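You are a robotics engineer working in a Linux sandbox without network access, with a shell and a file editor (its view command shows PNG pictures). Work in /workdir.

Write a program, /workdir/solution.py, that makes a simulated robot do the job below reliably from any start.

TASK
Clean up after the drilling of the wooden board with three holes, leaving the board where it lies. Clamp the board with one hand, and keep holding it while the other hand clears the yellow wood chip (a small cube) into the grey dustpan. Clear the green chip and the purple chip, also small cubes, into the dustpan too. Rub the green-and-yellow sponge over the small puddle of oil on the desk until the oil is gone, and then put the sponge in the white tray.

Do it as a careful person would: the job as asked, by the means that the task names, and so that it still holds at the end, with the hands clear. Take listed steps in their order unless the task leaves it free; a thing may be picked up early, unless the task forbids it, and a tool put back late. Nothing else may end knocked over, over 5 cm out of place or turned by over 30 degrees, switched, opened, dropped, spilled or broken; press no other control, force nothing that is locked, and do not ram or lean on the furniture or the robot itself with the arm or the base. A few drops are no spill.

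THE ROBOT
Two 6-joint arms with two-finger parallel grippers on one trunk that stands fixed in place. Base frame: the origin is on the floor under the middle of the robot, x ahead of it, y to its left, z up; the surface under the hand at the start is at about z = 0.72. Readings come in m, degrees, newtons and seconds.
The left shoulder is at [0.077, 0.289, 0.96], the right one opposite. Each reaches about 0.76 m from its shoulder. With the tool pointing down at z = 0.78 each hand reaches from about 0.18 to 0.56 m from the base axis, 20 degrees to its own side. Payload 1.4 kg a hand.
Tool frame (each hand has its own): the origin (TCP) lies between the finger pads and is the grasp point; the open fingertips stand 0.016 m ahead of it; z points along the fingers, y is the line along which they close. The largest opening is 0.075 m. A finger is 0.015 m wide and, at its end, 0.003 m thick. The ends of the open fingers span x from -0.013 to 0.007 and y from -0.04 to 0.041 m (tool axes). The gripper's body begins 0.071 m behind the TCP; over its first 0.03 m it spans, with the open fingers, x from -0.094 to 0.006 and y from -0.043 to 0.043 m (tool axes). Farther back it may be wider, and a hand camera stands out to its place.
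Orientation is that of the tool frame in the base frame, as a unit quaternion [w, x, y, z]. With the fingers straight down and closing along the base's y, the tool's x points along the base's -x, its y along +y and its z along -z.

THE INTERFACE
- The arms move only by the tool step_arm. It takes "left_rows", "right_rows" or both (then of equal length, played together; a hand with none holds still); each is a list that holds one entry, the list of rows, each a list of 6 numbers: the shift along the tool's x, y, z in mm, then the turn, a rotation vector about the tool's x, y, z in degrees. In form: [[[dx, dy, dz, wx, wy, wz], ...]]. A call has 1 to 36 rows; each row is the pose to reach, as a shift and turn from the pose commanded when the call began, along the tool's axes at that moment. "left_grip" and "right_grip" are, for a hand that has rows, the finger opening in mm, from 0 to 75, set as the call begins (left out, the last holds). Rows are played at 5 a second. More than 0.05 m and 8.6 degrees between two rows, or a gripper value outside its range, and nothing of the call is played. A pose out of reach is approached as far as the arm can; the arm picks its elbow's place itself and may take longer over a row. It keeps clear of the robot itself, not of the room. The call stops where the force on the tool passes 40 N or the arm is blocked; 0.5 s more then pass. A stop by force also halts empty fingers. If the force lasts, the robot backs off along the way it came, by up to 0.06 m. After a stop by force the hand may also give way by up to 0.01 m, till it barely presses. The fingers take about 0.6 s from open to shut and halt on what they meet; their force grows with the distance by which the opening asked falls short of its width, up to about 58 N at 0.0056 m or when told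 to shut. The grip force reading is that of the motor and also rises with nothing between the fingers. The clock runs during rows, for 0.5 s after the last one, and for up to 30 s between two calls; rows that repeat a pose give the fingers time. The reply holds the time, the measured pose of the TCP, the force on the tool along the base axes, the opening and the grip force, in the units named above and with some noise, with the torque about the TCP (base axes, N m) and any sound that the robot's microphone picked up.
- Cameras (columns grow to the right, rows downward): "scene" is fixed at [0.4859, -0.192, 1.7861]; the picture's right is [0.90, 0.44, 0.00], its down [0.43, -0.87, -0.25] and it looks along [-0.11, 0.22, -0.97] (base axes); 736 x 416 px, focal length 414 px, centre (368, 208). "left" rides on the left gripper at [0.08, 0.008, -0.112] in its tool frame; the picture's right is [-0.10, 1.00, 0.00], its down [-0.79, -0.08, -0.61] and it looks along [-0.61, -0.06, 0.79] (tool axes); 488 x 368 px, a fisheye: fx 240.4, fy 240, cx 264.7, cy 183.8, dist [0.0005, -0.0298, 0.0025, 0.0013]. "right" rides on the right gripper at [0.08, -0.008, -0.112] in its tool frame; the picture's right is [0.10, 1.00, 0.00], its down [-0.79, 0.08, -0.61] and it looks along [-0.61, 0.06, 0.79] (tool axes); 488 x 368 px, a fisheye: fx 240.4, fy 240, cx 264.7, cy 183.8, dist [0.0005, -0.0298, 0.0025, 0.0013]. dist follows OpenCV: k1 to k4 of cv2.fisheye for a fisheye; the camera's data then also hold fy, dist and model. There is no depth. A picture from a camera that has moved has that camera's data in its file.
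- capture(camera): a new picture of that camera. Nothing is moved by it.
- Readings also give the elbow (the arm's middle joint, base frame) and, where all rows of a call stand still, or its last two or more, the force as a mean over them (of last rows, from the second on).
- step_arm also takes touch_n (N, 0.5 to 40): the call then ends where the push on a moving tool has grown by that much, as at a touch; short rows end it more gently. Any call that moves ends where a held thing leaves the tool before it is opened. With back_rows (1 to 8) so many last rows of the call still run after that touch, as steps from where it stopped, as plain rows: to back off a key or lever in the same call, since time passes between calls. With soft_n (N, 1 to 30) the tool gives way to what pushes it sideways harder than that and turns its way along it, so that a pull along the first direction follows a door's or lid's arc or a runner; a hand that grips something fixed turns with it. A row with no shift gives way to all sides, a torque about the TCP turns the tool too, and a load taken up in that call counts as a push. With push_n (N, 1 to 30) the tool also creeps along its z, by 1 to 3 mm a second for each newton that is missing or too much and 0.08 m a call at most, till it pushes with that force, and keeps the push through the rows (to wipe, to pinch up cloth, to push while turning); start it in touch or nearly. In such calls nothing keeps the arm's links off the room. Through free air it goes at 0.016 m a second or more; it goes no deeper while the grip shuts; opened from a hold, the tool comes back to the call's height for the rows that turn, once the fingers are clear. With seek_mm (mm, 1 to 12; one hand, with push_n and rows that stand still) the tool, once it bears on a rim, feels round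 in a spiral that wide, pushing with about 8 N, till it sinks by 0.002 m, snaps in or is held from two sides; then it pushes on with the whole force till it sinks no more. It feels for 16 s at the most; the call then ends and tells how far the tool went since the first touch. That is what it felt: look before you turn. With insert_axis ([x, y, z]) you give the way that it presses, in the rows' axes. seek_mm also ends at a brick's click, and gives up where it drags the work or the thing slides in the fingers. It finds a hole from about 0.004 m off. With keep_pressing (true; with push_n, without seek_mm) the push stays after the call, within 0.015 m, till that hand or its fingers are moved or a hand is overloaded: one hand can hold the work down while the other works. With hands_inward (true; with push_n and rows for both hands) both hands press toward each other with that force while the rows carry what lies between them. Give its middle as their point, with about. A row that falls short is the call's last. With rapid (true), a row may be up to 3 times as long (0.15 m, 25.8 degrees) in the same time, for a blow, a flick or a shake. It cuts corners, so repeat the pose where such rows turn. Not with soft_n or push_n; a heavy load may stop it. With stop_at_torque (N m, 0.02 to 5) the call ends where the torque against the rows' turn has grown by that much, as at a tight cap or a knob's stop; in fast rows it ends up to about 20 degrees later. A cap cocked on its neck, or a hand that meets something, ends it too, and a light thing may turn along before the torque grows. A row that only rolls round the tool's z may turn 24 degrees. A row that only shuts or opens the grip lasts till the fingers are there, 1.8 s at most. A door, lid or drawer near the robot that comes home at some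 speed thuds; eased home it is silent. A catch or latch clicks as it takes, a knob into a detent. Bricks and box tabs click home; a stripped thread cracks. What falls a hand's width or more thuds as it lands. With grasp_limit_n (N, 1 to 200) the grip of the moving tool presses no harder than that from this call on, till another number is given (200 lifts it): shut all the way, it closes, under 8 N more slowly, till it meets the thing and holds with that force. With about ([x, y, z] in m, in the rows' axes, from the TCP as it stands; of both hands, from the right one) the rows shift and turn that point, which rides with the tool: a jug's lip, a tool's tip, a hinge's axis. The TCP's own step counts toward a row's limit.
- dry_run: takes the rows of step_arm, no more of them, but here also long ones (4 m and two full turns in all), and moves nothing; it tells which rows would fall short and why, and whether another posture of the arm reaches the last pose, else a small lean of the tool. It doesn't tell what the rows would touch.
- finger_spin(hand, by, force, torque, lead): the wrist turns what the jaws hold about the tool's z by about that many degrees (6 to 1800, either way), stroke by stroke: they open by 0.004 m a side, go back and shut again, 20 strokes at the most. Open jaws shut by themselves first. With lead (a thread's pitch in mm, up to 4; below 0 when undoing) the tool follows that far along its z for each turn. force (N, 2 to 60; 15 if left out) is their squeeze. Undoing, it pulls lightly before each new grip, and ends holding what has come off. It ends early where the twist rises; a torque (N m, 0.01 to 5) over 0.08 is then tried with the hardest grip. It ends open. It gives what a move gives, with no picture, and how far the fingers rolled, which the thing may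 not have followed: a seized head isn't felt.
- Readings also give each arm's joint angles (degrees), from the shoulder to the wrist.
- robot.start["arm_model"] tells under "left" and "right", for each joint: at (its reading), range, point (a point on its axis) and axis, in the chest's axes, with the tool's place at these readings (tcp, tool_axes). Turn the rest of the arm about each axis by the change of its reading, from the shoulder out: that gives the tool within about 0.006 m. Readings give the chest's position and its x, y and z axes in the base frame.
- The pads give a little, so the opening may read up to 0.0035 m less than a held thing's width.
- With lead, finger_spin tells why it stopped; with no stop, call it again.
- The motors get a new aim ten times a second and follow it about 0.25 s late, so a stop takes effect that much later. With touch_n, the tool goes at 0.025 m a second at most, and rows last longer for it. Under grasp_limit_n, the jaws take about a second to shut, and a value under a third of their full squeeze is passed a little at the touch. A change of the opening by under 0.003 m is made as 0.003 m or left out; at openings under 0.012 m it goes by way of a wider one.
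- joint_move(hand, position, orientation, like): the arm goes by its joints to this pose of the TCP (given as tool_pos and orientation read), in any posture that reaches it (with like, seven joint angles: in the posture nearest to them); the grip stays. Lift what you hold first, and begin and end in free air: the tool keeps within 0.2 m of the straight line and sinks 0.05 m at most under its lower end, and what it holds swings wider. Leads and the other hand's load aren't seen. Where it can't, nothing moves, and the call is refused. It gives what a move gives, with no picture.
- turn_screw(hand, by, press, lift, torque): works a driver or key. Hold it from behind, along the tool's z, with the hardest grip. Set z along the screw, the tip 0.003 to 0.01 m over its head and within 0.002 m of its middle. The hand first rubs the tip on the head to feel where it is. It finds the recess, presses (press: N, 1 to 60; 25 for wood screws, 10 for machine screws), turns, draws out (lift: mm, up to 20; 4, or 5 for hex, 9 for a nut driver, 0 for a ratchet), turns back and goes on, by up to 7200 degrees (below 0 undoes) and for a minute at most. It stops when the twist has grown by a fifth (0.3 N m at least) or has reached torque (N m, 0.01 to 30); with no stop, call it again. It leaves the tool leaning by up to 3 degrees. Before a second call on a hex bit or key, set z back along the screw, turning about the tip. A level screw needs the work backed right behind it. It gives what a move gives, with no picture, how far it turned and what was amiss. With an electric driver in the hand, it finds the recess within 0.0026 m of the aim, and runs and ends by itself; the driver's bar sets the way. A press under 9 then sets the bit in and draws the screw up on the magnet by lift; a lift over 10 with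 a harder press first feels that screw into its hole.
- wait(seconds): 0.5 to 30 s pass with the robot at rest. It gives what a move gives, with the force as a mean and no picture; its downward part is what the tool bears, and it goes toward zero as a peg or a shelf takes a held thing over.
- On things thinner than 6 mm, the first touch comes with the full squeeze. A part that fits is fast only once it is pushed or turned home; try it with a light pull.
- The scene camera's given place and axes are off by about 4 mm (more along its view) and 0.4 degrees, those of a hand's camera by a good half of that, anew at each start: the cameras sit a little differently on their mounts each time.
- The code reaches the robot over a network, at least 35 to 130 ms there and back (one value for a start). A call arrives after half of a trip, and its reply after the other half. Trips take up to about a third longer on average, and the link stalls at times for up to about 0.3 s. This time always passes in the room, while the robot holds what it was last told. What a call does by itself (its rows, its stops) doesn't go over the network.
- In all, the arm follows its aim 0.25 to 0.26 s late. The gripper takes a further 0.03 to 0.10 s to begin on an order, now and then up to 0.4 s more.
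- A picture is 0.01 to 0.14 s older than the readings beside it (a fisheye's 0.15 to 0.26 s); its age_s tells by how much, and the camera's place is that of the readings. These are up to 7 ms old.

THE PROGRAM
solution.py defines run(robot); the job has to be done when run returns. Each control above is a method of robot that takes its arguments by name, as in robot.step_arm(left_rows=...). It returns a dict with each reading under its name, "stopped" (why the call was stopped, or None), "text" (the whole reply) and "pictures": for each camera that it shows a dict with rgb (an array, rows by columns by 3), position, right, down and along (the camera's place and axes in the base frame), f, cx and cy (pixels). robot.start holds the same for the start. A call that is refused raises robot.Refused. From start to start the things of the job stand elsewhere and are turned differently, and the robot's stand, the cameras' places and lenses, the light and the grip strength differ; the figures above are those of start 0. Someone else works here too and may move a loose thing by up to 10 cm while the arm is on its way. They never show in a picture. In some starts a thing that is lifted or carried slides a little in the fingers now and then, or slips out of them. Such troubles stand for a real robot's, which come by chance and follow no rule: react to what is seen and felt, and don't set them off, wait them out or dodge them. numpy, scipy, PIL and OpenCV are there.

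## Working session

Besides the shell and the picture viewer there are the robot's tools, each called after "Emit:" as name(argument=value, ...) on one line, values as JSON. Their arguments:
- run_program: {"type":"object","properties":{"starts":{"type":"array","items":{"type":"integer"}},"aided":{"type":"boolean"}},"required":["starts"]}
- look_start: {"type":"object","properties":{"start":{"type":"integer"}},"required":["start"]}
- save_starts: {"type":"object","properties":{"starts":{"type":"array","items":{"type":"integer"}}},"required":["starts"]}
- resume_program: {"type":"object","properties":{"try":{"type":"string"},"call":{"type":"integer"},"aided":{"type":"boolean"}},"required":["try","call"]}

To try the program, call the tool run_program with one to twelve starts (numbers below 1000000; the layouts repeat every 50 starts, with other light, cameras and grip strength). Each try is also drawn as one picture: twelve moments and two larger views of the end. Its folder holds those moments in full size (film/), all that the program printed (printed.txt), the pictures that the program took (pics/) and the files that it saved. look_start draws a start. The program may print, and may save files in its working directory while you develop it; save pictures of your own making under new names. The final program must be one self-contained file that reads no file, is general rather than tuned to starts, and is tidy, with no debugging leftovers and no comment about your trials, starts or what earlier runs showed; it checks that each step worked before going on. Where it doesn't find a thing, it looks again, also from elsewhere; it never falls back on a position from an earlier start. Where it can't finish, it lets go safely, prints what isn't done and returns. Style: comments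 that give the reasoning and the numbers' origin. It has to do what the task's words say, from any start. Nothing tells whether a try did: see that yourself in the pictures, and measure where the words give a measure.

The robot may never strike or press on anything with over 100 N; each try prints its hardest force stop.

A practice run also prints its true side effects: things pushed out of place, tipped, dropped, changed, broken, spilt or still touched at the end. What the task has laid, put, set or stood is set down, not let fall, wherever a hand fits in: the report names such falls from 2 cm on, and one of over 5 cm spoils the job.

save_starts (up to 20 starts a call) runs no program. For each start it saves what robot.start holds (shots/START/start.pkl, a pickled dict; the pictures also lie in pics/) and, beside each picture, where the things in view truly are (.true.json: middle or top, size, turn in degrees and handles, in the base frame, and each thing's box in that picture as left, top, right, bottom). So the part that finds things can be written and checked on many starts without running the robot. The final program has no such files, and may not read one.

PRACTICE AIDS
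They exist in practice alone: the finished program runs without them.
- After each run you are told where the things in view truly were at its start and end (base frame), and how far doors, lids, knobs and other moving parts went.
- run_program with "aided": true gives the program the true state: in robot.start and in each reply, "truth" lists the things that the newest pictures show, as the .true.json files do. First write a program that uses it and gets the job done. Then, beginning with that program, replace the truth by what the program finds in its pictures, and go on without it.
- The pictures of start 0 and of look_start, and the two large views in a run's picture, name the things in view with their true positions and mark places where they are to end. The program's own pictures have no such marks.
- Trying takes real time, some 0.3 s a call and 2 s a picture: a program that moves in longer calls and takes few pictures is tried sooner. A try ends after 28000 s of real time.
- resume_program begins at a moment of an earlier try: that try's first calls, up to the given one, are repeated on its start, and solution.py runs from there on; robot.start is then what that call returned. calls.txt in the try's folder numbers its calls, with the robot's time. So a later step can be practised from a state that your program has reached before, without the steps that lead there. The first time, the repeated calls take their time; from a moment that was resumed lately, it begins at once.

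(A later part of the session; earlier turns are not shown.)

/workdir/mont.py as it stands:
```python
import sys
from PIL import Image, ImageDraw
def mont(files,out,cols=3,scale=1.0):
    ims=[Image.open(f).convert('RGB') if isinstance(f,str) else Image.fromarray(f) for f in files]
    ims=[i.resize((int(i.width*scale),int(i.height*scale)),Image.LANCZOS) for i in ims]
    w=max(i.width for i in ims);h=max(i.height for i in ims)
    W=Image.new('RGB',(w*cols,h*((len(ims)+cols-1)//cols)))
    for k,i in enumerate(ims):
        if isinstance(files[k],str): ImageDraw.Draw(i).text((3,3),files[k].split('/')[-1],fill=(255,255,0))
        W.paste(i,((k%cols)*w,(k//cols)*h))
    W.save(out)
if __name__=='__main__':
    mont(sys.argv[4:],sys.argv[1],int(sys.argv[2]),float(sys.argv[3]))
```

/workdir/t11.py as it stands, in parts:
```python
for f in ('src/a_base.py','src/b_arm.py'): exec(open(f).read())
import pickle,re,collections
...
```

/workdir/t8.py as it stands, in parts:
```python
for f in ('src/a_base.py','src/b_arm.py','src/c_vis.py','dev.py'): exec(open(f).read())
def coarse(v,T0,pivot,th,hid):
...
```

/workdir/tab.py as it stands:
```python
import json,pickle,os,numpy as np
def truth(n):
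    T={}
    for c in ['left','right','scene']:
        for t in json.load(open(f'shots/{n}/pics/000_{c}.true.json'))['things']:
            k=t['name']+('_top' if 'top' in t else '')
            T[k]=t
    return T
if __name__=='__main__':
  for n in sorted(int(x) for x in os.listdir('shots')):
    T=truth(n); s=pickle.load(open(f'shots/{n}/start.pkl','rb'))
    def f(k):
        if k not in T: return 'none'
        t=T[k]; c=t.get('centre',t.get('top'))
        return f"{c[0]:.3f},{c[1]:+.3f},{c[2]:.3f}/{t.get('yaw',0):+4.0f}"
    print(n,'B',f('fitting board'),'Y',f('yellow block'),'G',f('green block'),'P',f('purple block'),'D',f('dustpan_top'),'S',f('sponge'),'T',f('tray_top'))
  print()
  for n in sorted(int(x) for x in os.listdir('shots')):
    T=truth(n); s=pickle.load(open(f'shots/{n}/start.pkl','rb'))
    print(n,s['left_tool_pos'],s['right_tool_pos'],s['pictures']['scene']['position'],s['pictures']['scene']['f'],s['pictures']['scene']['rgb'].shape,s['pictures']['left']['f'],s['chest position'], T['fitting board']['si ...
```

```bash
cd /workdir; mkdir -p old; cp src/*.py old/; cat > src/a_base.py <<'E'
import itertools

import cv2
import numpy as np
from scipy.spatial.transform import Rotation

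# ---------------------------------------------------------------- geometry

DESK = 0.72                                   # height of the desk top
SIDE = {"left": 1.0, "right": -1.0}
OTHER = {"left": "right", "right": "left"}
UP = np.array([0.0, 0.0, 1.0])


def turn(axis, angle):
    """Rotation matrices about axis 0, 1 or 2; the angle may be an array."""
    angle = np.asarray(angle, float)
    i, j = (axis + 1) % 3, (axis + 2) % 3
    R = np.zeros(angle.shape + (3, 3))
    R[..., axis, axis] = 1
    R[..., i, i] = R[..., j, j] = np.cos(angle)
    R[..., j, i] = np.sin(angle)
    R[..., i, j] = -np.sin(angle)
    return R


def pose(p, R):
    p = np.asarray(p, float)
    T = np.zeros(np.broadcast_shapes(p.shape[:-1], R.shape[:-2]) + (4, 4))
    T[..., :3, :3], T[..., :3, 3], T[..., 3, 3] = R, p, 1
    return T


def inv(T):
    return pose(-T[:3, :3].T @ T[:3, 3], T[:3, :3].T)


def apply(T, points):
    return np.asarray(points, float) @ T[:3, :3].T + T[:3, 3]


def shifted(T, by):
    return pose(T[..., :3, 3] + by, T[..., :3, :3])


def rotvec(R):
    return Rotation.from_matrix(R).as_rotvec()


def apart(A, B):
    """Distance (m) and angle (degrees) between two poses."""
    return np.linalg.norm(A[:3, 3] - B[:3, 3]), np.degrees(np.linalg.norm(rotvec(A[:3, :3].T @ B[:3, :3])))


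def line(A, B, step=0.01, turn_step=3.0):
    """Poses on the straight way from A to B, without A."""
    distance, angle = apart(A, B)
    n = max(1, int(np.ceil(max(distance / step, angle / turn_step))))
    s = np.arange(1, n + 1)[:, None] / n
    R = A[:3, :3] @ Rotation.from_rotvec(s * rotvec(A[:3, :3].T @ B[:3, :3])).as_matrix()
    return list(pose(A[:3, 3] + s * (B[:3, 3] - A[:3, 3]), R))


def tool_rot(heading, lean=0.0, cant=0.0):
    """Tool orientation (degrees). All zero: fingers down, camera on the robot's side. lean tips
    the fingers towards the heading, which lowers the camera; cant tips the line of closing."""
    heading, lean, cant = np.radians(heading), np.radians(lean), np.radians(cant)
    return turn(2, heading) @ turn(0, cant) @ turn(1, -lean) @ np.diag([-1.0, 1.0, -1.0])


def placed(place):
    """A thing's place is (x, y, height of its foot, yaw in radians)."""
    return pose(place[:3], turn(2, place[3]))


def grid(*axes):
    """All combinations of the given values, one array for each axis."""
    return np.array(list(itertools.product(*axes)), float).T
E
cat > src/c_vis.py <<'E'


# ---------------------------------------------------------------- the things' shapes
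# All in the thing's own frame (origin under its middle), measured in the cameras' pictures.

CHIPS = ("yellow", "green", "purple")
CHIP = 0.03                                   # edge of a chip
BOARD = (0.064, 0.2, 0.026)
SPONGE = (0.09, 0.06, 0.032)
PAN_FLOOR, TRAY_FLOOR = 0.005, 0.004
SQUARE_HOLE, ROUND_HOLE, OBLONG_HOLE = -0.07, -0.014, 0.054    # along the board; all 0.034 wide


def corners(x, y, z0, z1):
    return grid((-x / 2, x / 2), (-y / 2, y / 2), (z0, z1)).T


def rounded(x, y, r, z):
    a = np.radians([0, 45, 90])
    quarter = np.c_[x / 2 - r + r * np.cos(a), y / 2 - r + r * np.sin(a), [z] * 3]
    return np.vstack([quarter * [i, j, 1] for i in (1, -1) for j in (1, -1)])


def ring(points):
    return np.stack([points, np.roll(points, -1, 0)], 1)


def board_rims():
    """The rims of the two open holes, and for each piece of rim the middle of its hole."""
    a = np.radians(np.arange(0, 360, 30))
    oblong = np.array([[-1, -1, 0], [1, -1, 0], [1, 1, 0], [-1, 1, 0]]) * [0.017, 0.032, 0]
    circle = 0.0174 * np.c_[np.cos(a), np.sin(a), 0 * a]
    middles = np.array([[0, OBLONG_HOLE, BOARD[2]]] * 4 + [[0, ROUND_HOLE, BOARD[2]]] * 12)
    return np.vstack([ring(oblong), ring(circle)]) + middles[:, None], middles


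RIMS = board_rims()
HULL = {name: corners(CHIP, CHIP, 0, CHIP) for name in CHIPS}
HULL["board"] = corners(BOARD[0], BOARD[1], 0, BOARD[2])
HULL["sponge"] = np.vstack([rounded(0.092, 0.062, 0.007, z) for z in (0.026, 0.032)])   # its green layer
HULL["tray"] = np.vstack([rounded(0.169, 0.119, 0.015, 0.032), rounded(0.147, 0.097, 0.012, 0)])
HULL["pan"] = np.array([[x, y, z] for y in (-0.121, 0.121)       # the lip is at +x, the handle at -x
                        for x, z in ((-0.082, 0), (-0.08, 0.051), (0, 0.043), (0.132, 0.002))])
# The point that a thing's patch of colour is centred on, and that patch's area from above.
PATCH = {name: ((0, 0, CHIP / 2), 0.0011) for name in CHIPS}
PATCH.update(board=((0, OBLONG_HOLE, BOARD[2]), 0.0021), sponge=((0, 0, 0.03), 0.0057),
             tray=((0, 0, 0.02), 0.018), pan=((0, 0, 0.01), 0.038))
SYMMETRY = dict({name: 90 for name in CHIPS}, board=360, pan=360, sponge=180, tray=180)
# The mix of red, green and blue that is higher inside a thing's outline than on the desk.
CONTRAST = dict(yellow=(0.3, 0, -1), green=(-1, 0, 0), purple=(0, -1, 0), sponge=(-1, 0, 0),
                tray=(-0.7, 0, 0.7), pan=(-1, 0, 0.2), board=(0, -1, 0))
WORK_AREA = np.array([[0.12, -0.55], [0.92, 0.55]])              # about what the two arms reach


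def outline(name, place, eye):
    """A thing's edges as seen from eye, in its own frame, and for each a point on its inner side."""
    if name == "board":                       # wood on wood: only the holes stand out
        return RIMS
    V = HULL[name]
    d = V - apply(inv(placed(place)), eye)
    z = d.mean(0) / np.linalg.norm(d.mean(0))
    across = np.linalg.svd(z[None])[2][1:]
    flat = d @ across.T / np.maximum(d @ z, 1e-3)[:, None]
    order = cv2.convexHull(flat.astype(np.float32), returnPoints=False)[:, 0]
    return ring(V[order]), np.tile(V.mean(0), (len(order), 1))


def surface(things, name, xy):
    """Height of what the named thing rests on at xy."""
    for base, low, high, top in (("board", (-0.032, -0.1), (0.032, 0.1), BOARD[2]),
                                 ("pan", (-0.08, -0.12), (0.1, 0.12), PAN_FLOOR),
                                 ("tray", (-0.073, -0.048), (0.073, 0.048), TRAY_FLOOR)):
        if name not in ("board", "pan", "tray") and base in things:
            p = apply(inv(placed(things[base])), [xy[0], xy[1], 0])[:2]
            if np.all(p > low) and np.all(p < high):
                return DESK + top
    return DESK


# ---------------------------------------------------------------- seeing

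def sample(image, uv):
    uv = np.asarray(uv, np.float32)
    flat = uv.reshape(len(uv), -1, 2)
    out = cv2.remap(image, flat, None, cv2.INTER_LINEAR, borderMode=cv2.BORDER_REPLICATE)
    return out.reshape(uv.shape[:-1] + image.shape[2:])


def camera_pose(picture):
    u, _, vt = np.linalg.svd(np.stack([picture["right"], picture["down"], picture["along"]], 1))
    return pose(picture["position"], u @ vt)


class View:
    """One picture. Colours are taken relative to the desk's, which undoes light and colour cast."""

    def __init__(self, picture, mount=None, opening=0.0):
        self.rgb = np.asarray(picture["rgb"])
        self.T = camera_pose(picture)
        self.f = np.array([picture["f"], picture.get("fy", picture["f"])], float)
        self.c = np.array([picture["cx"], picture["cy"]], float)
        self.k = np.array(picture["dist"], float) if picture.get("model") == "fisheye" else None
        self.tool = None if mount is None else self.T @ inv(mount)
        image = cv2.GaussianBlur(self.rgb.astype(np.float32), (0, 0), 0.8) + 2
        self.open = np.zeros(image.shape[:2], np.float32)        # 1 where the desk can be seen
        self.open[3:-3, 3:-3] = 1
        if mount is not None:
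            self.open[self.own_hand(mount, opening) > 0] = 0
        r, g, b = np.moveaxis(image, -1, 0)
        wood = (self.open > 0) & (g > 70) & (r > 1.35 * b) & (r < 3.5 * b) & (r > 0.9 * g) & (r < 1.5 * g)
        self.image = image / np.median(image[wood] if wood.any() else image[self.open > 0], 0)
        logs = np.log(self.image + 0.02)
        self.light = logs[..., 1]
        self.red, self.blue = logs[..., 0] - self.light, logs[..., 2] - self.light

    def project(self, points, T=None):
        T = self.T if T is None else T
        X = (np.asarray(points, float) - T[:3, 3]) @ T[:3, :3]
        if self.k is None:
            return X[..., :2] / X[..., 2:] * self.f + self.c
        r = np.maximum(np.hypot(X[..., 0], X[..., 1]), 1e-9)
        angle = np.minimum(np.arctan2(r, X[..., 2]), 1.8)        # the lens model folds back farther out
        return X[..., :2] * (angle * self.stretch(angle) / r)[..., None] * self.f + self.c

    def stretch(self, angle):
        return np.polyval(np.r_[self.k[::-1], 1], angle ** 2)

    def on_plane(self, uv, z):
        """Where the rays of these pixels meet the level z (far off, for rays that don't)."""
        m = (np.asarray(uv, float) - self.c) / self.f
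        ahead = np.ones_like(m[..., :1])
        if self.k is not None:
            angle = bent = np.maximum(np.linalg.norm(m, axis=-1, keepdims=True), 1e-9)
            for _ in range(8):
                angle = bent / self.stretch(angle)
            m, ahead = m * np.sin(angle) / bent, np.cos(angle)
        d = np.concatenate([m, ahead], -1) @ self.T[:3, :3].T
        return self.T[:3, 3] + d * (z - self.T[2, 3]) / np.minimum(d[..., 2:], -1e-3)

    def own_hand(self, mount, opening):
        """The pixels that the camera's own gripper covers."""
        finger = np.array([[0.008, 0, 0.017], [-0.012, 0, 0.017], [0.008, 0.004, 0.017], [0.008, 0.025, -0.055],
                           [0.008, 0.025, -0.066], [0.008, 0, -0.066], [-0.094, 0, -0.06]]) + [0, opening / 2, 0]
        body = grid((0.009, -0.094), (-0.055, 0.055), (-0.062, -0.2)).T
        mask = np.zeros(self.rgb.shape[:2], np.uint8)
        for V in (finger, finger * [1, -1, 1], body):
            dense = np.linspace(V[:, None], V[None], 5).reshape(-1, 3)
            cv2.fillConvexPoly(mask, cv2.convexHull(self.project(dense, mount).round().astype(np.int32)), 1)
        return cv2.dilate(mask, np.ones((9, 9), np.uint8))

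    def colour(self, name):
        """The pixels that have the thing's colour. The limits lie about halfway to the desk's."""
        light, red, blue = self.light, self.red, self.blue
        if name == "purple":
            return (red > 0.45) & (blue > 0.6) & (light + red > -1.7)
        if name in ("green", "sponge"):
            return (red < -0.5) & (light > -1.9)
        if name == "yellow":
            return (blue < -0.8) & (np.abs(red - 0.1) < 0.22) & (light > -0.75)
        if name == "board":                   # a hole: wood, darker than all within a hole's width
            width = int(0.05 * self.f[0] / (self.T[2, 3] - DESK)) | 1
            around = cv2.morphologyEx(light, cv2.MORPH_CLOSE, cv2.getStructuringElement(cv2.MORPH_ELLIPSE, (width, width)))
            return (light < around - 0.2) & (blue < 0.15) & (red > 0)
        return (blue > 0.22) & (red < 0) & (light > -0.9)        # the pan's and the tray's grey

    def patches(self, name):
        """Middles of the patches of colour that are about the thing's size."""
        anchor, area = PATCH[name]
        mask = cv2.morphologyEx((self.colour(name) * self.open).astype(np.uint8), cv2.MORPH_OPEN, np.ones((3, 3), np.uint8))
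        found = []
        for contour in cv2.findContours(mask, cv2.RETR_EXTERNAL, cv2.CHAIN_APPROX_NONE)[0]:
            points = self.on_plane(contour[:, 0], DESK + anchor[2])
            m = cv2.moments((points[:, :2] * 1000).astype(np.float32))
            if 0.2 < m["m00"] * 1e-6 / area < (4 if name in CHIPS else 2):
                xy = np.array([m["m10"], m["m01"]]) / m["m00"] / 1000
                if np.all(xy > WORK_AREA[0]) and np.all(xy < WORK_AREA[1]):
                    found.append(self.project([xy[0], xy[1], DESK + anchor[2]]))
        return found

    def edge_samples(self, name, place, T=None):
        """Points along the outline: in the thing's frame, in the picture, and their outward normals."""
        T = self.T if T is None else T
        at = placed(place)
        edges, inner = outline(name, place, T[:3, 3])
        ends = self.project(apply(at, edges), T)
        counts = np.clip(np.linalg.norm(ends[:, 1] - ends[:, 0], axis=1) / 3, 1, 12).astype(int)
        k = np.repeat(np.arange(len(edges)), counts)
        along = edges[k, 1] - edges[k, 0]
        P = edges[k, 0] + np.concatenate([0.1 + 0.8 * (np.arange(n) + 0.5) / n for n in counts])[:, None] * along
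        uv = self.project(apply(at, P), T)
        t = self.project(apply(at, P + 0.01 * along), T) - uv
        N = np.c_[t[:, 1], -t[:, 0]] / np.maximum(np.linalg.norm(t, axis=1, keepdims=True), 1e-9)
        inward = self.project(apply(at, P + 0.01 * (inner[k] - P)), T) - uv
        return P, uv, N * -np.sign((inward * N).sum(1))[:, None]

    def match(self, name, guesses, span):
        """Slides the outline of each guessed place by up to span pixels; gives the best (score, place)."""
        if name == "board":
            inside = -np.clip(self.light, -1.2, 0.4) / 0.25
        elif name == "pan":                   # grey, or the black of its lip and shaded walls
            inside = (self.blue > 0.2) | (self.light < -1.1)
        else:
            inside = self.colour(name)
        inside = cv2.GaussianBlur(inside.astype(np.float32), (0, 0), 1.0)
        steps = np.linspace(-span, span, 2 * int(np.ceil(span / 2)) + 1)
        shifts = grid(steps, steps).T[:, None]
        best = (-1.0, None)
        for place in guesses:
            at = placed(place)
            _, uv, N = self.edge_samples(name, place)
            seen = sample(self.open, uv + shifts)
            step = np.clip(sample(inside, uv - 2.5 * N + shifts) - sample(inside, uv + 2.5 * N + shifts), -0.3, 1)
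            score = (step * seen).sum(1) / np.maximum(seen.sum(1), 0.5 * len(uv))
            if name == "pan":                 # its outline is nearly square: the black lip tells the front
                lip, floor = (sample(self.light, self.project(apply(at, grid([x], (-0.08, -0.04, 0, 0.04, 0.08), [0.004]).T)) + shifts)
                              for x in (0.11, 0.06))
                score = 0.7 * score + 0.3 * np.clip(floor - lip, 0, 1).mean(1)
            i = score.argmax()
            if score[i] > best[0]:
                anchor = apply(at, PATCH[name][0])
                moved = self.on_plane(self.project(anchor) + shifts[i, 0], anchor[2]) - anchor
                best = (score[i], place + np.r_[moved, 0])
        return best

    def edges_near(self, name, place, T, reach):
        """For each point of the outline the sharpest step of colour within reach pixels across it."""
        P, uv, N = self.edge_samples(name, place, T)
        steps = np.arange(-reach - 1, reach + 1.01, 0.5)
        profile = sample(self.image, uv[:, None] + steps[:, None] * N[:, None]) @ np.array(CONTRAST[name])
        drop, at = profile[:, :-4] - profile[:, 4:], steps[2:-2]
        i = np.clip((drop * np.exp(-0.5 * (at / reach) ** 2)).argmax(1), 1, len(at) - 2)
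        a, b, c = (drop[np.arange(len(drop)), i + j] for j in (-1, 0, 1))
        offset = at[i] + 0.5 * np.clip(0.5 * (a - c) / np.minimum(a - 2 * b + c, -1e-6), -1, 1)
        seen = sample(self.open, uv) > 0.99
        return P, uv + offset[:, None] * N, N, seen * np.clip((b - 0.03) / 0.07, 0, 1), seen

    def fit(self, name, place):
        """Fits the thing's place to its edges. A hand's true height and tilt differ from the readings
        by some mm and degrees, so they are fitted too. Gives the share of the outline that fits,
        the place, and the true pose of the camera."""
        pivot = (self.T if self.tool is None else self.tool)[:3, 3]
        spread = np.r_[0.05, 0.05, 0.5, (0.005, 0.045, 0.045) if self.tool is not None else (1e-6,) * 3]

        def unpack(x):
            R = Rotation.from_rotvec([x[4], x[5], 0]).as_matrix()
            camera = pose(pivot + R @ (self.T[:3, 3] - pivot) + x[3] * UP, R @ self.T[:3, :3])
            return place + [x[0], x[1], 0, x[2]], camera

        def miss(x):
            at, camera = unpack(x)
            return ((self.project(apply(placed(at), P), camera) - uv) * N).sum(1)

        x = np.zeros(6)
        for reach in (6, 6, 4, 2.5, 2.5) if self.tool is not None else (3, 2.5, 2):
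            P, uv, N, weight, seen = self.edges_near(name, *unpack(x), reach)
            for _ in range(3):
                r = miss(x)
                J = np.stack([(miss(x + e) - r) / 1e-5 for e in np.eye(6) * 1e-5], 1)
                w = weight / (1 + (r / (0.35 * reach)) ** 2) ** 2 / 1.5 ** 2      # edges are good to 1.5 px
                x = x - np.linalg.solve(J.T @ (J * w[:, None]) + np.diag(spread ** -2.0), J.T @ (w * r) + x / spread ** 2)
        share = (weight * (np.abs(miss(x)) < 1.3)).sum() / max(seen.sum(), 0.5 * len(seen))
        return (share, *unpack(x))

    def find(self, name, things, expected=None):
        """Looks for a thing: all over the picture, or round the place where it is expected.
        Gives its place and the camera's true pose, or None."""
        anchor = np.array(PATCH[name][0])
        best = (-1.0, None)
        if expected is not None:              # 36 px: a hand's error of 6 degrees and the scene camera's
            best = self.match(name, [expected + [0, 0, 0, a] for a in np.radians([-8, -4, 0, 4, 8])], 36)
        if best[0] < 0.7:
            for uv in self.patches(name):
                z = surface(things, name, self.on_plane(uv, DESK + BOARD[2] + anchor[2]))
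                if z != DESK + BOARD[2]:
                    z = surface(things, name, self.on_plane(uv, DESK + anchor[2]))
                middle = self.on_plane(uv, z + anchor[2])
                yaws = np.radians(np.arange(0, SYMMETRY[name], 6))
                guesses = [np.r_[middle - turn(2, yaw) @ anchor, yaw] for yaw in yaws]
                span = {"pan": 0.04, "tray": 0.025}.get(name, 0.012) * self.f[0] / np.linalg.norm(middle - self.T[:3, 3])
                best = max(best, self.match(name, guesses, span), key=lambda found: found[0])
        if best[0] < 0.45:
            return None
        share, place, camera = self.fit(name, best[1])
        self.debug = (best[0], share)
        return (place, camera) if share > 0.45 else None
E
cat > dev.py <<'E'
import pickle,glob,json,time
from tab import truth
from mont import mont
np.set_printoptions(precision=3,suppress=True,linewidth=170)
def true_things(n):
    T=truth(n%50);o={}
    for k,t in (('yellow','yellow block'),('green','green block'),('purple','purple block'),('board','fitting board')):
        o[k]=np.array(T[t]['centre'][:2]+[T[t]['foot_top_z'][0],np.radians(T[t]['yaw'])])
    for k,t in (('tray','tray_top'),('pan','dustpan_top')): o[k]=np.array(T[t]['top'][:2]+[DESK,np.radians(T[t]['yaw'])])
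    c=np.array(T['sponge']['corners'])[:,:2];e=max((c[1]-c[0]+c[2]-c[3],c[2]-c[1]+c[3]-c[0]),key=np.linalg.norm)
    o['sponge']=np.array(T['sponge']['centre'][:2]+[DESK,np.arctan2(e[1],e[0])])
    return o
def draw(view,T,things,s=1):
    im=cv2.resize(view.rgb,None,fx=s,fy=s,interpolation=cv2.INTER_CUBIC)
    for n,p in things.items():
        E,_=outline(n,p,T[:3,3])
        for a,b in E:
            P=a+np.linspace(0,1,max(2,int(np.linalg.norm(b-a)/0.005)))[:,None]*(b-a)
            for u in view.project(apply(placed(p),P),T): cv2.circle(im,tuple(int(round(v)) for v in (u+0.5)*s-0.5),0 if s<2 else 1,(255,0,0),-1)
    return im
def loadpic(f):
    from PIL import Image
    p=json.load(open(f[:-4]+'.json')); p={k:(np.array(v) if isinstance(v,list) else v) for k,v in p.items()}; p['rgb']=np.array(Image.open(f).convert('RGB')); return p
def read_pose(r,hand):
    w,x,y,z=r[hand+'_orientation']; return pose(r[hand+'_tool_pos'],Rotation.from_quat([x,y,z,w]).as_matrix())
E
cat > t12.py <<'E'
for f in ('src/a_base.py','src/c_vis.py','dev.py'): exec(open(f).read())
import sys
items=[(n,pickle.load(open(f'runs/007_start{n}/log.pkl','rb'))[1]) for n in (1,2,6,9,15,23)]+[(n,pickle.load(open(f'shots/{n}/start.pkl','rb'))['pictures']['scene']) for n in range(50)]
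S={}
for n,pic in items:
    t0=time.time();v=View(pic);th={};tt=true_things(n);line_=f'{n:2d}';D={}
    for k in ('board','pan','tray','sponge')+CHIPS:
        v.debug=(0,0);r=v.find(k,th)
        if r is None: line_+=f' {k}:NONE{np.round(v.debug,2)}';continue
        th[k]=r[0];d=r[0]-tt[k];sy=SYMMETRY[k];D[k]=np.r_[d[:3]*1000,(np.degrees(d[3])+sy/2)%sy-sy/2,v.debug]
    m=np.median([d[:2] for d in D.values()],0)
    for k,d in D.items():
        d[:2]-=m;S.setdefault(k,[]).append(d)
        if np.abs(d[:3]).max()>6 or abs(d[3])>6 or d[4]<0.6 or d[5]<0.6: line_+=f' {k}:{d.round(2)}'
    if len(line_)>2: print(line_,m.round(),round(time.time()-t0,1))
for k,d in S.items(): print(k,np.median(np.abs(d),0))
E
time python3 t12.py
```

```text
 1 yellow:[ 1.97 -4.36  0.   -8.23  0.94  0.69] [ 2. -1.] 0.7
 2 yellow:[-0.77 -0.68 -0.   17.23  0.94  0.78] [1. 7.] 0.9
23 yellow:[ 3.29 -2.62  0.    9.95  0.96  0.72] [4. 4.] 0.5
 0 tray:[143.61 568.35   0.     7.57   0.47   0.46] [8. 3.] 0.6
 1 pan:NONE[0 0] tray:NONE[0 0] [ 2. -1.] 0.7
 2 sponge:NONE[0 0] [1. 7.] 1.1
 4 board:NONE[0.64 0.29] pan:NONE[0 0] tray:NONE[0 0] sponge:NONE[0 0] yellow:[  4.75   4.6  -26.    -2.04   0.96   0.64] [-4.  2.] 0.5
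 5 yellow:[-1.48  1.67 -0.    5.85  0.92  0.55] [-1.  3.] 0.8
 7 yellow:[1.02 0.31 0.   9.81 0.97 0.78] [12.  1.] 0.7
 8 sponge:NONE[0.63 0.38] tray:[-2.44  0.09  0.    0.05  0.51  0.6 ] green:[ 0.44  0.1   0.   -3.72  0.49  0.62] [-4. -2.] 0.7
 9 pan:[-1.02 -0.91  0.   -0.22  0.48  0.57] [-5. -2.] 1.0
10 yellow:[ 0.    2.85  0.   -6.38  0.95  0.73] [-6.  4.] 0.7
11 tray:[209.13 835.77   0.   -87.57   0.82   0.81] [ 4. -5.] 0.9
14 pan:[-0.35  1.77  0.    0.49  0.77  0.55] yellow:[0.   6.13 0.   0.6  0.93 0.76] [-2.  1.] 0.8
15 tray:NONE[0 0] yellow:NONE[0 0] pan:[ 0.04  0.    0.   -0.05  0.58  0.59] [16. -1.] 0.6
17 tray:NONE[0 0] pan:[0.23 1.01 0.   0.02 0.8  0.56] [ 2. -3.] 0.7
18 pan:NONE[0 0] yellow:[  2.95  -0.75   0.   -13.29   0.95   0.64] [ 5. -4.] 0.6
22 tray:[216.3  838.48   0.   -64.41   0.84   0.9 ] yellow:[  3.24  -4.15   0.   -10.62   0.93   0.71] [ 5. -7.] 0.9
23 pan:NONE[0 0] tray:NONE[0 0] [4. 4.] 0.8
25 tray:NONE[0.47 0.41] yellow:[  1.84   1.21  -0.   -27.47   0.93   0.57] [-10.   7.] 1.0
26 tray:[-174.31 -338.24    0.    -61.22    0.55    0.56] [-7. -3.] 0.5
27 yellow:[ 0.23  0.97  0.   12.78  0.94  0.5 ] [ 1. -1.] 1.0
28 tray:NONE[0 0] green:[-10.08  -1.84  -0.   -40.87   0.58   0.45] [ 5. -1.] 0.7
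30 yellow:[ 1.56  0.   -0.   -0.02  0.93  0.5 ] [-1. 12.] 0.7
31 yellow:[  2.48   2.65   0.   -12.91   0.92   0.79] [-1. -6.] 0.6
32 tray:NONE[0 0] [-13.   4.] 0.4
35 tray:[334.31 818.26   0.    82.94   0.52   0.52] yellow:[ 1.21  3.75  0.   36.45  0.5   0.75] [ 7. -5.] 1.0
37 tray:[-1.14 -0.38  0.   -0.69  0.47  0.5 ] [ 9. -7.] 0.6
38 green:[ 338.52 -363.06   -0.    -20.47    0.48    0.5 ] [ 8. -3.] 0.8
39 tray:[155.48 570.38   0.    63.59   0.46   0.48] [ 6. -1.] 0.7
40 pan:NONE[0 0] tray:[ 0.09 -0.27  0.    0.58  0.47  0.59] [-3.  4.] 0.9
41 yellow:[ 3.06 -2.38  0.   -6.02  0.89  0.72] [-4. -0.] 0.8
45 tray:[-0.07 -0.63  0.   -0.01  0.6   0.68] [-4. -3.] 0.8
47 yellow:[ -1.51   0.78   0.   -18.13   0.94   0.72] [-10.   4.] 0.7
49 board:NONE[0.85 0.44] yellow:[  7.02   2.09 -26.     1.18   0.93   0.71] [4. 0.] 0.9
board [0.286 0.437 0.    0.297 1.    1.   ]
pan [0.675 0.827 0.    0.258 0.834 0.836]
tray [0.573 0.787 0.    0.365 0.8   0.83 ]
sponge [0.455 0.561 0.    0.402 0.967 1.   ]
yellow [2.515 1.618 0.    2.451 0.941 0.75 ]
green [0.51  0.314 0.    0.877 0.883 1.   ]
purple [0.417 0.415 0.    0.888 0.933 1.   ]
real	0m43.717s
user	0m43.009s
sys	0m0.382s
```

```bash
cd /workdir && ls && cat src/a_base.py && cat src/b_arm.py
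```

```text
dev.py
exp1.py
exp2.py
exp3.py
exp4.py
kin0.py
mont.py
old
pics
runs
shots
solution.py
src
start0
t1.py
t10.py
t11.py
t12.py
t2.py
t3.py
t4.py
t5.py
t6.py
t7.py
t8.py
t9.py
tab.py
v
import itertools

import cv2
import numpy as np
from scipy.spatial.transform import Rotation

# ---------------------------------------------------------------- geometry

DESK = 0.72                                   # height of the desk top
SIDE = {"left": 1.0, "right": -1.0}
OTHER = {"left": "right", "right": "left"}
UP = np.array([0.0, 0.0, 1.0])


def turn(axis, angle):
    """Rotation matrices about axis 0, 1 or 2; the angle may be an array."""
    angle = np.asarray(angle, float)
    i, j = (axis + 1) % 3, (axis + 2) % 3
    R = np.zeros(angle.shape + (3, 3))
    R[..., axis, axis] = 1
    R[..., i, i] = R[..., j, j] = np.cos(angle)
    R[..., j, i] = np.sin(angle)
    R[..., i, j] = -np.sin(angle)
    return R


def pose(p, R):
    p = np.asarray(p, float)
    T = np.zeros(np.broadcast_shapes(p.shape[:-1], R.shape[:-2]) + (4, 4))
    T[..., :3, :3], T[..., :3, 3], T[..., 3, 3] = R, p, 1
    return T


def inv(T):
    return pose(-T[:3, :3].T @ T[:3, 3], T[:3, :3].T)


def apply(T, points):
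    return np.asarray(points, float) @ T[:3, :3].T + T[:3, 3]


def shifted(T, by):
    return pose(T[..., :3, 3] + by, T[..., :3, :3])


def rotvec(R):
    return Rotation.from_matrix(R).as_rotvec()


def apart(A, B):
    """Distance (m) and angle (degrees) between two poses."""
    return np.linalg.norm(A[:3, 3] - B[:3, 3]), np.degrees(np.linalg.norm(rotvec(A[:3, :3].T @ B[:3, :3])))


def line(A, B, step=0.01, turn_step=3.0):
    """Poses on the straight way from A to B, without A."""
    distance, angle = apart(A, B)
    n = max(1, int(np.ceil(max(distance / step, angle / turn_step))))
    s = np.arange(1, n + 1)[:, None] / n
    R = A[:3, :3] @ Rotation.from_rotvec(s * rotvec(A[:3, :3].T @ B[:3, :3])).as_matrix()
    return list(pose(A[:3, 3] + s * (B[:3, 3] - A[:3, 3]), R))


def tool_rot(heading, lean=0.0, cant=0.0):
    """Tool orientation (degrees). All zero: fingers down, camera on the robot's side. lean tips
    the fingers towards the heading, which lowers the camera; cant tips the line of closing."""
    heading, lean, cant = np.radians(heading), np.radians(lean), np.radians(cant)
    return turn(2, heading) @ turn(0, cant) @ turn(1, -lean) @ np.diag([-1.0, 1.0, -1.0])


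def placed(place):
    """A thing's place is (x, y, height of its foot, yaw in radians)."""
    return pose(place[:3], turn(2, place[3]))


def grid(*axes):
    """All combinations of the given values, one array for each axis."""
    return np.array(list(itertools.product(*axes)), float).T

def _turn(axis, a):
    a = np.asarray(a, float)
    i, j = (axis + 1) % 3, (axis + 2) % 3
    R = np.zeros(a.shape + (3, 3))
    R[..., axis, axis] = 1
    R[..., i, i] = R[..., j, j] = np.cos(a)
    R[..., j, i] = np.sin(a)
    R[..., i, j] = -np.sin(a)
    return R
rx = lambda a: _turn(0, a)
ry = lambda a: _turn(1, a)
rz = lambda a: _turn(2, a)
def pose(p, R):
    p = np.asarray(p, float)
    T = np.zeros(np.broadcast_shapes(p.shape[:-1], R.shape[:-2]) + (4, 4))
    T[..., :3, :3] = R; T[..., :3, 3] = p; T[..., 3, 3] = 1
    return T
def frames(hand, q):
    q = np.moveaxis(np.asarray(q, float), -1, 0)
    R1 = rz(q[0]); sh = foot(hand) + R1 @ [0.02, 0, 0]
    R2 = R1 @ ry(q[1]); el = sh + R2 @ [0, 0, UPPER]
    R3 = R2 @ ry(q[2] - np.pi / 2); j4 = el + R3 @ FORE
    R4 = R3 @ ry(q[3]); w = j4 + R4 @ [WRIST, 0, 0]
    R6 = R4 @ rz(q[4]) @ rx(q[5])
    return [pose(sh, R2), pose(el, R3), pose(j4, R4), pose(w + R6 @ HAND, R6 @ FLANGE)]
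def ik(hand, T):
    R6 = T[..., :3, :3] @ FLANGE.T
    w = T[..., :3, 3] - R6 @ HAND - foot(hand)
    a1 = np.arctan2(w[..., 1], w[..., 0])
    M = rz(-a1) @ R6
    a5 = np.arcsin(np.clip(M[..., 1, 0], -1, 1))
    pitch = np.arctan2(-M[..., 2, 0], M[..., 0, 0])
    a6 = np.arctan2(-M[..., 1, 2], M[..., 1, 1])
    r = np.hypot(w[..., 0], w[..., 1]) - 0.02 - WRIST * np.cos(pitch)
    z = w[..., 2] + WRIST * np.sin(pitch)
    f = np.hypot(FORE[0], FORE[2])
    c = (r * r + z * z - UPPER ** 2 - f * f) / (2 * UPPER * f)
    bend = np.arccos(np.clip(c, -1, 1))
    q2 = np.arctan2(r, z) - np.arctan2(f * np.sin(bend), UPPER + f * np.cos(bend))
    q3 = bend + np.arctan2(FORE[2], FORE[0])
    return np.stack([a1, q2, q3, pitch - (q2 + q3 - np.pi / 2), a5, a6], -1)
LIMIT = np.radians([[-140, -85, 30, -85, -80, -114], [140, 115, 170, 85, 80, 114]])
def in_range(q):
    return np.all((q > LIMIT[0]) & (q < LIMIT[1]), -1)

FINGER = np.array([[-.003, .002, .009, .007], [0, .003, -.003, .007], [-.015, .003, -.003, .007],
    [-.002, .006, -.018, .009], [-.019, .006, -.018, .009], [-.036, .005, -.019, .008],
    [-.005, .009, -.036, .012], [-.028, .009, -.036, .012], [-.052, .008, -.036, .011],
    [-.006, .012, -.056, .014], [-.032, .012, -.056, .014], [-.058, .012, -.056, .014], [-.083, .012, -.054, .014]])
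def hand_balls(hand, opening):
    f = FINGER + [0, opening / 2, 0, 0]
    body = [[x, y, -.074, .017] for x in (-.009, -.044, -.079) for y in (-.032, 0, .032)]
    motor = [[-.044, 0, z, .033] for z in (-.1, -.125, -.15, -.175)] + [[-.085, 0, -.098, .018]]
    cam = [[x, 0, -.116, .009] for x in (0, .02, .04, .06)] + [[.087, .008 * SIDE[hand], -.121, .018]]
    return np.vstack([f, f * [1, -1, 1, 1], body, motor, cam])
LINK_BALLS = [np.array([[0, 0, z, .04] for z in (.1, .15, .2)]),
    np.array([[0, 0, 0, .05], [0.01, 0, .05, .048]] + [[x, 0, .06, r] for x, r in ((.06, .04), (.1, .035), (.135, .035), (.17, .036), (.205, .04))]),
    np.array([[0, 0, 0, .044], [.04, 0, .02, .034], [.074, 0, .058, .04]])]
def balls(hand, q, opening):
    out = []
    for F, B in zip(frames(hand, q), LINK_BALLS + [hand_balls(hand, opening)]):
        P = np.einsum("...ij,kj->...ki", F[..., :3, :3], B[:, :3]) + F[..., None, :3, 3]
        out.append(np.concatenate([P, np.broadcast_to(B[:, 3:], P.shape[:-1] + (1,))], -1))
    return np.concatenate(out, -2)
def gaps(A, B):
    """A (n,k,4), B (m,l,4) -> (n,m)"""
    A = A.astype(np.float32); B = B.astype(np.float32)
    b = B.reshape(-1, 4); bb = (b[:, :3] ** 2).sum(1)
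    out = np.empty((len(A), len(B)), np.float32)
    for i, a in enumerate(A):
        d = np.sqrt(np.maximum((a[:, :3] ** 2).sum(1)[:, None] + bb - 2 * a[:, :3] @ b[:, :3].T, 0)) - a[:, 3:]
        out[i] = (d.min(0) - b[:, 3]).reshape(len(B), -1).min(1)
    return out
```

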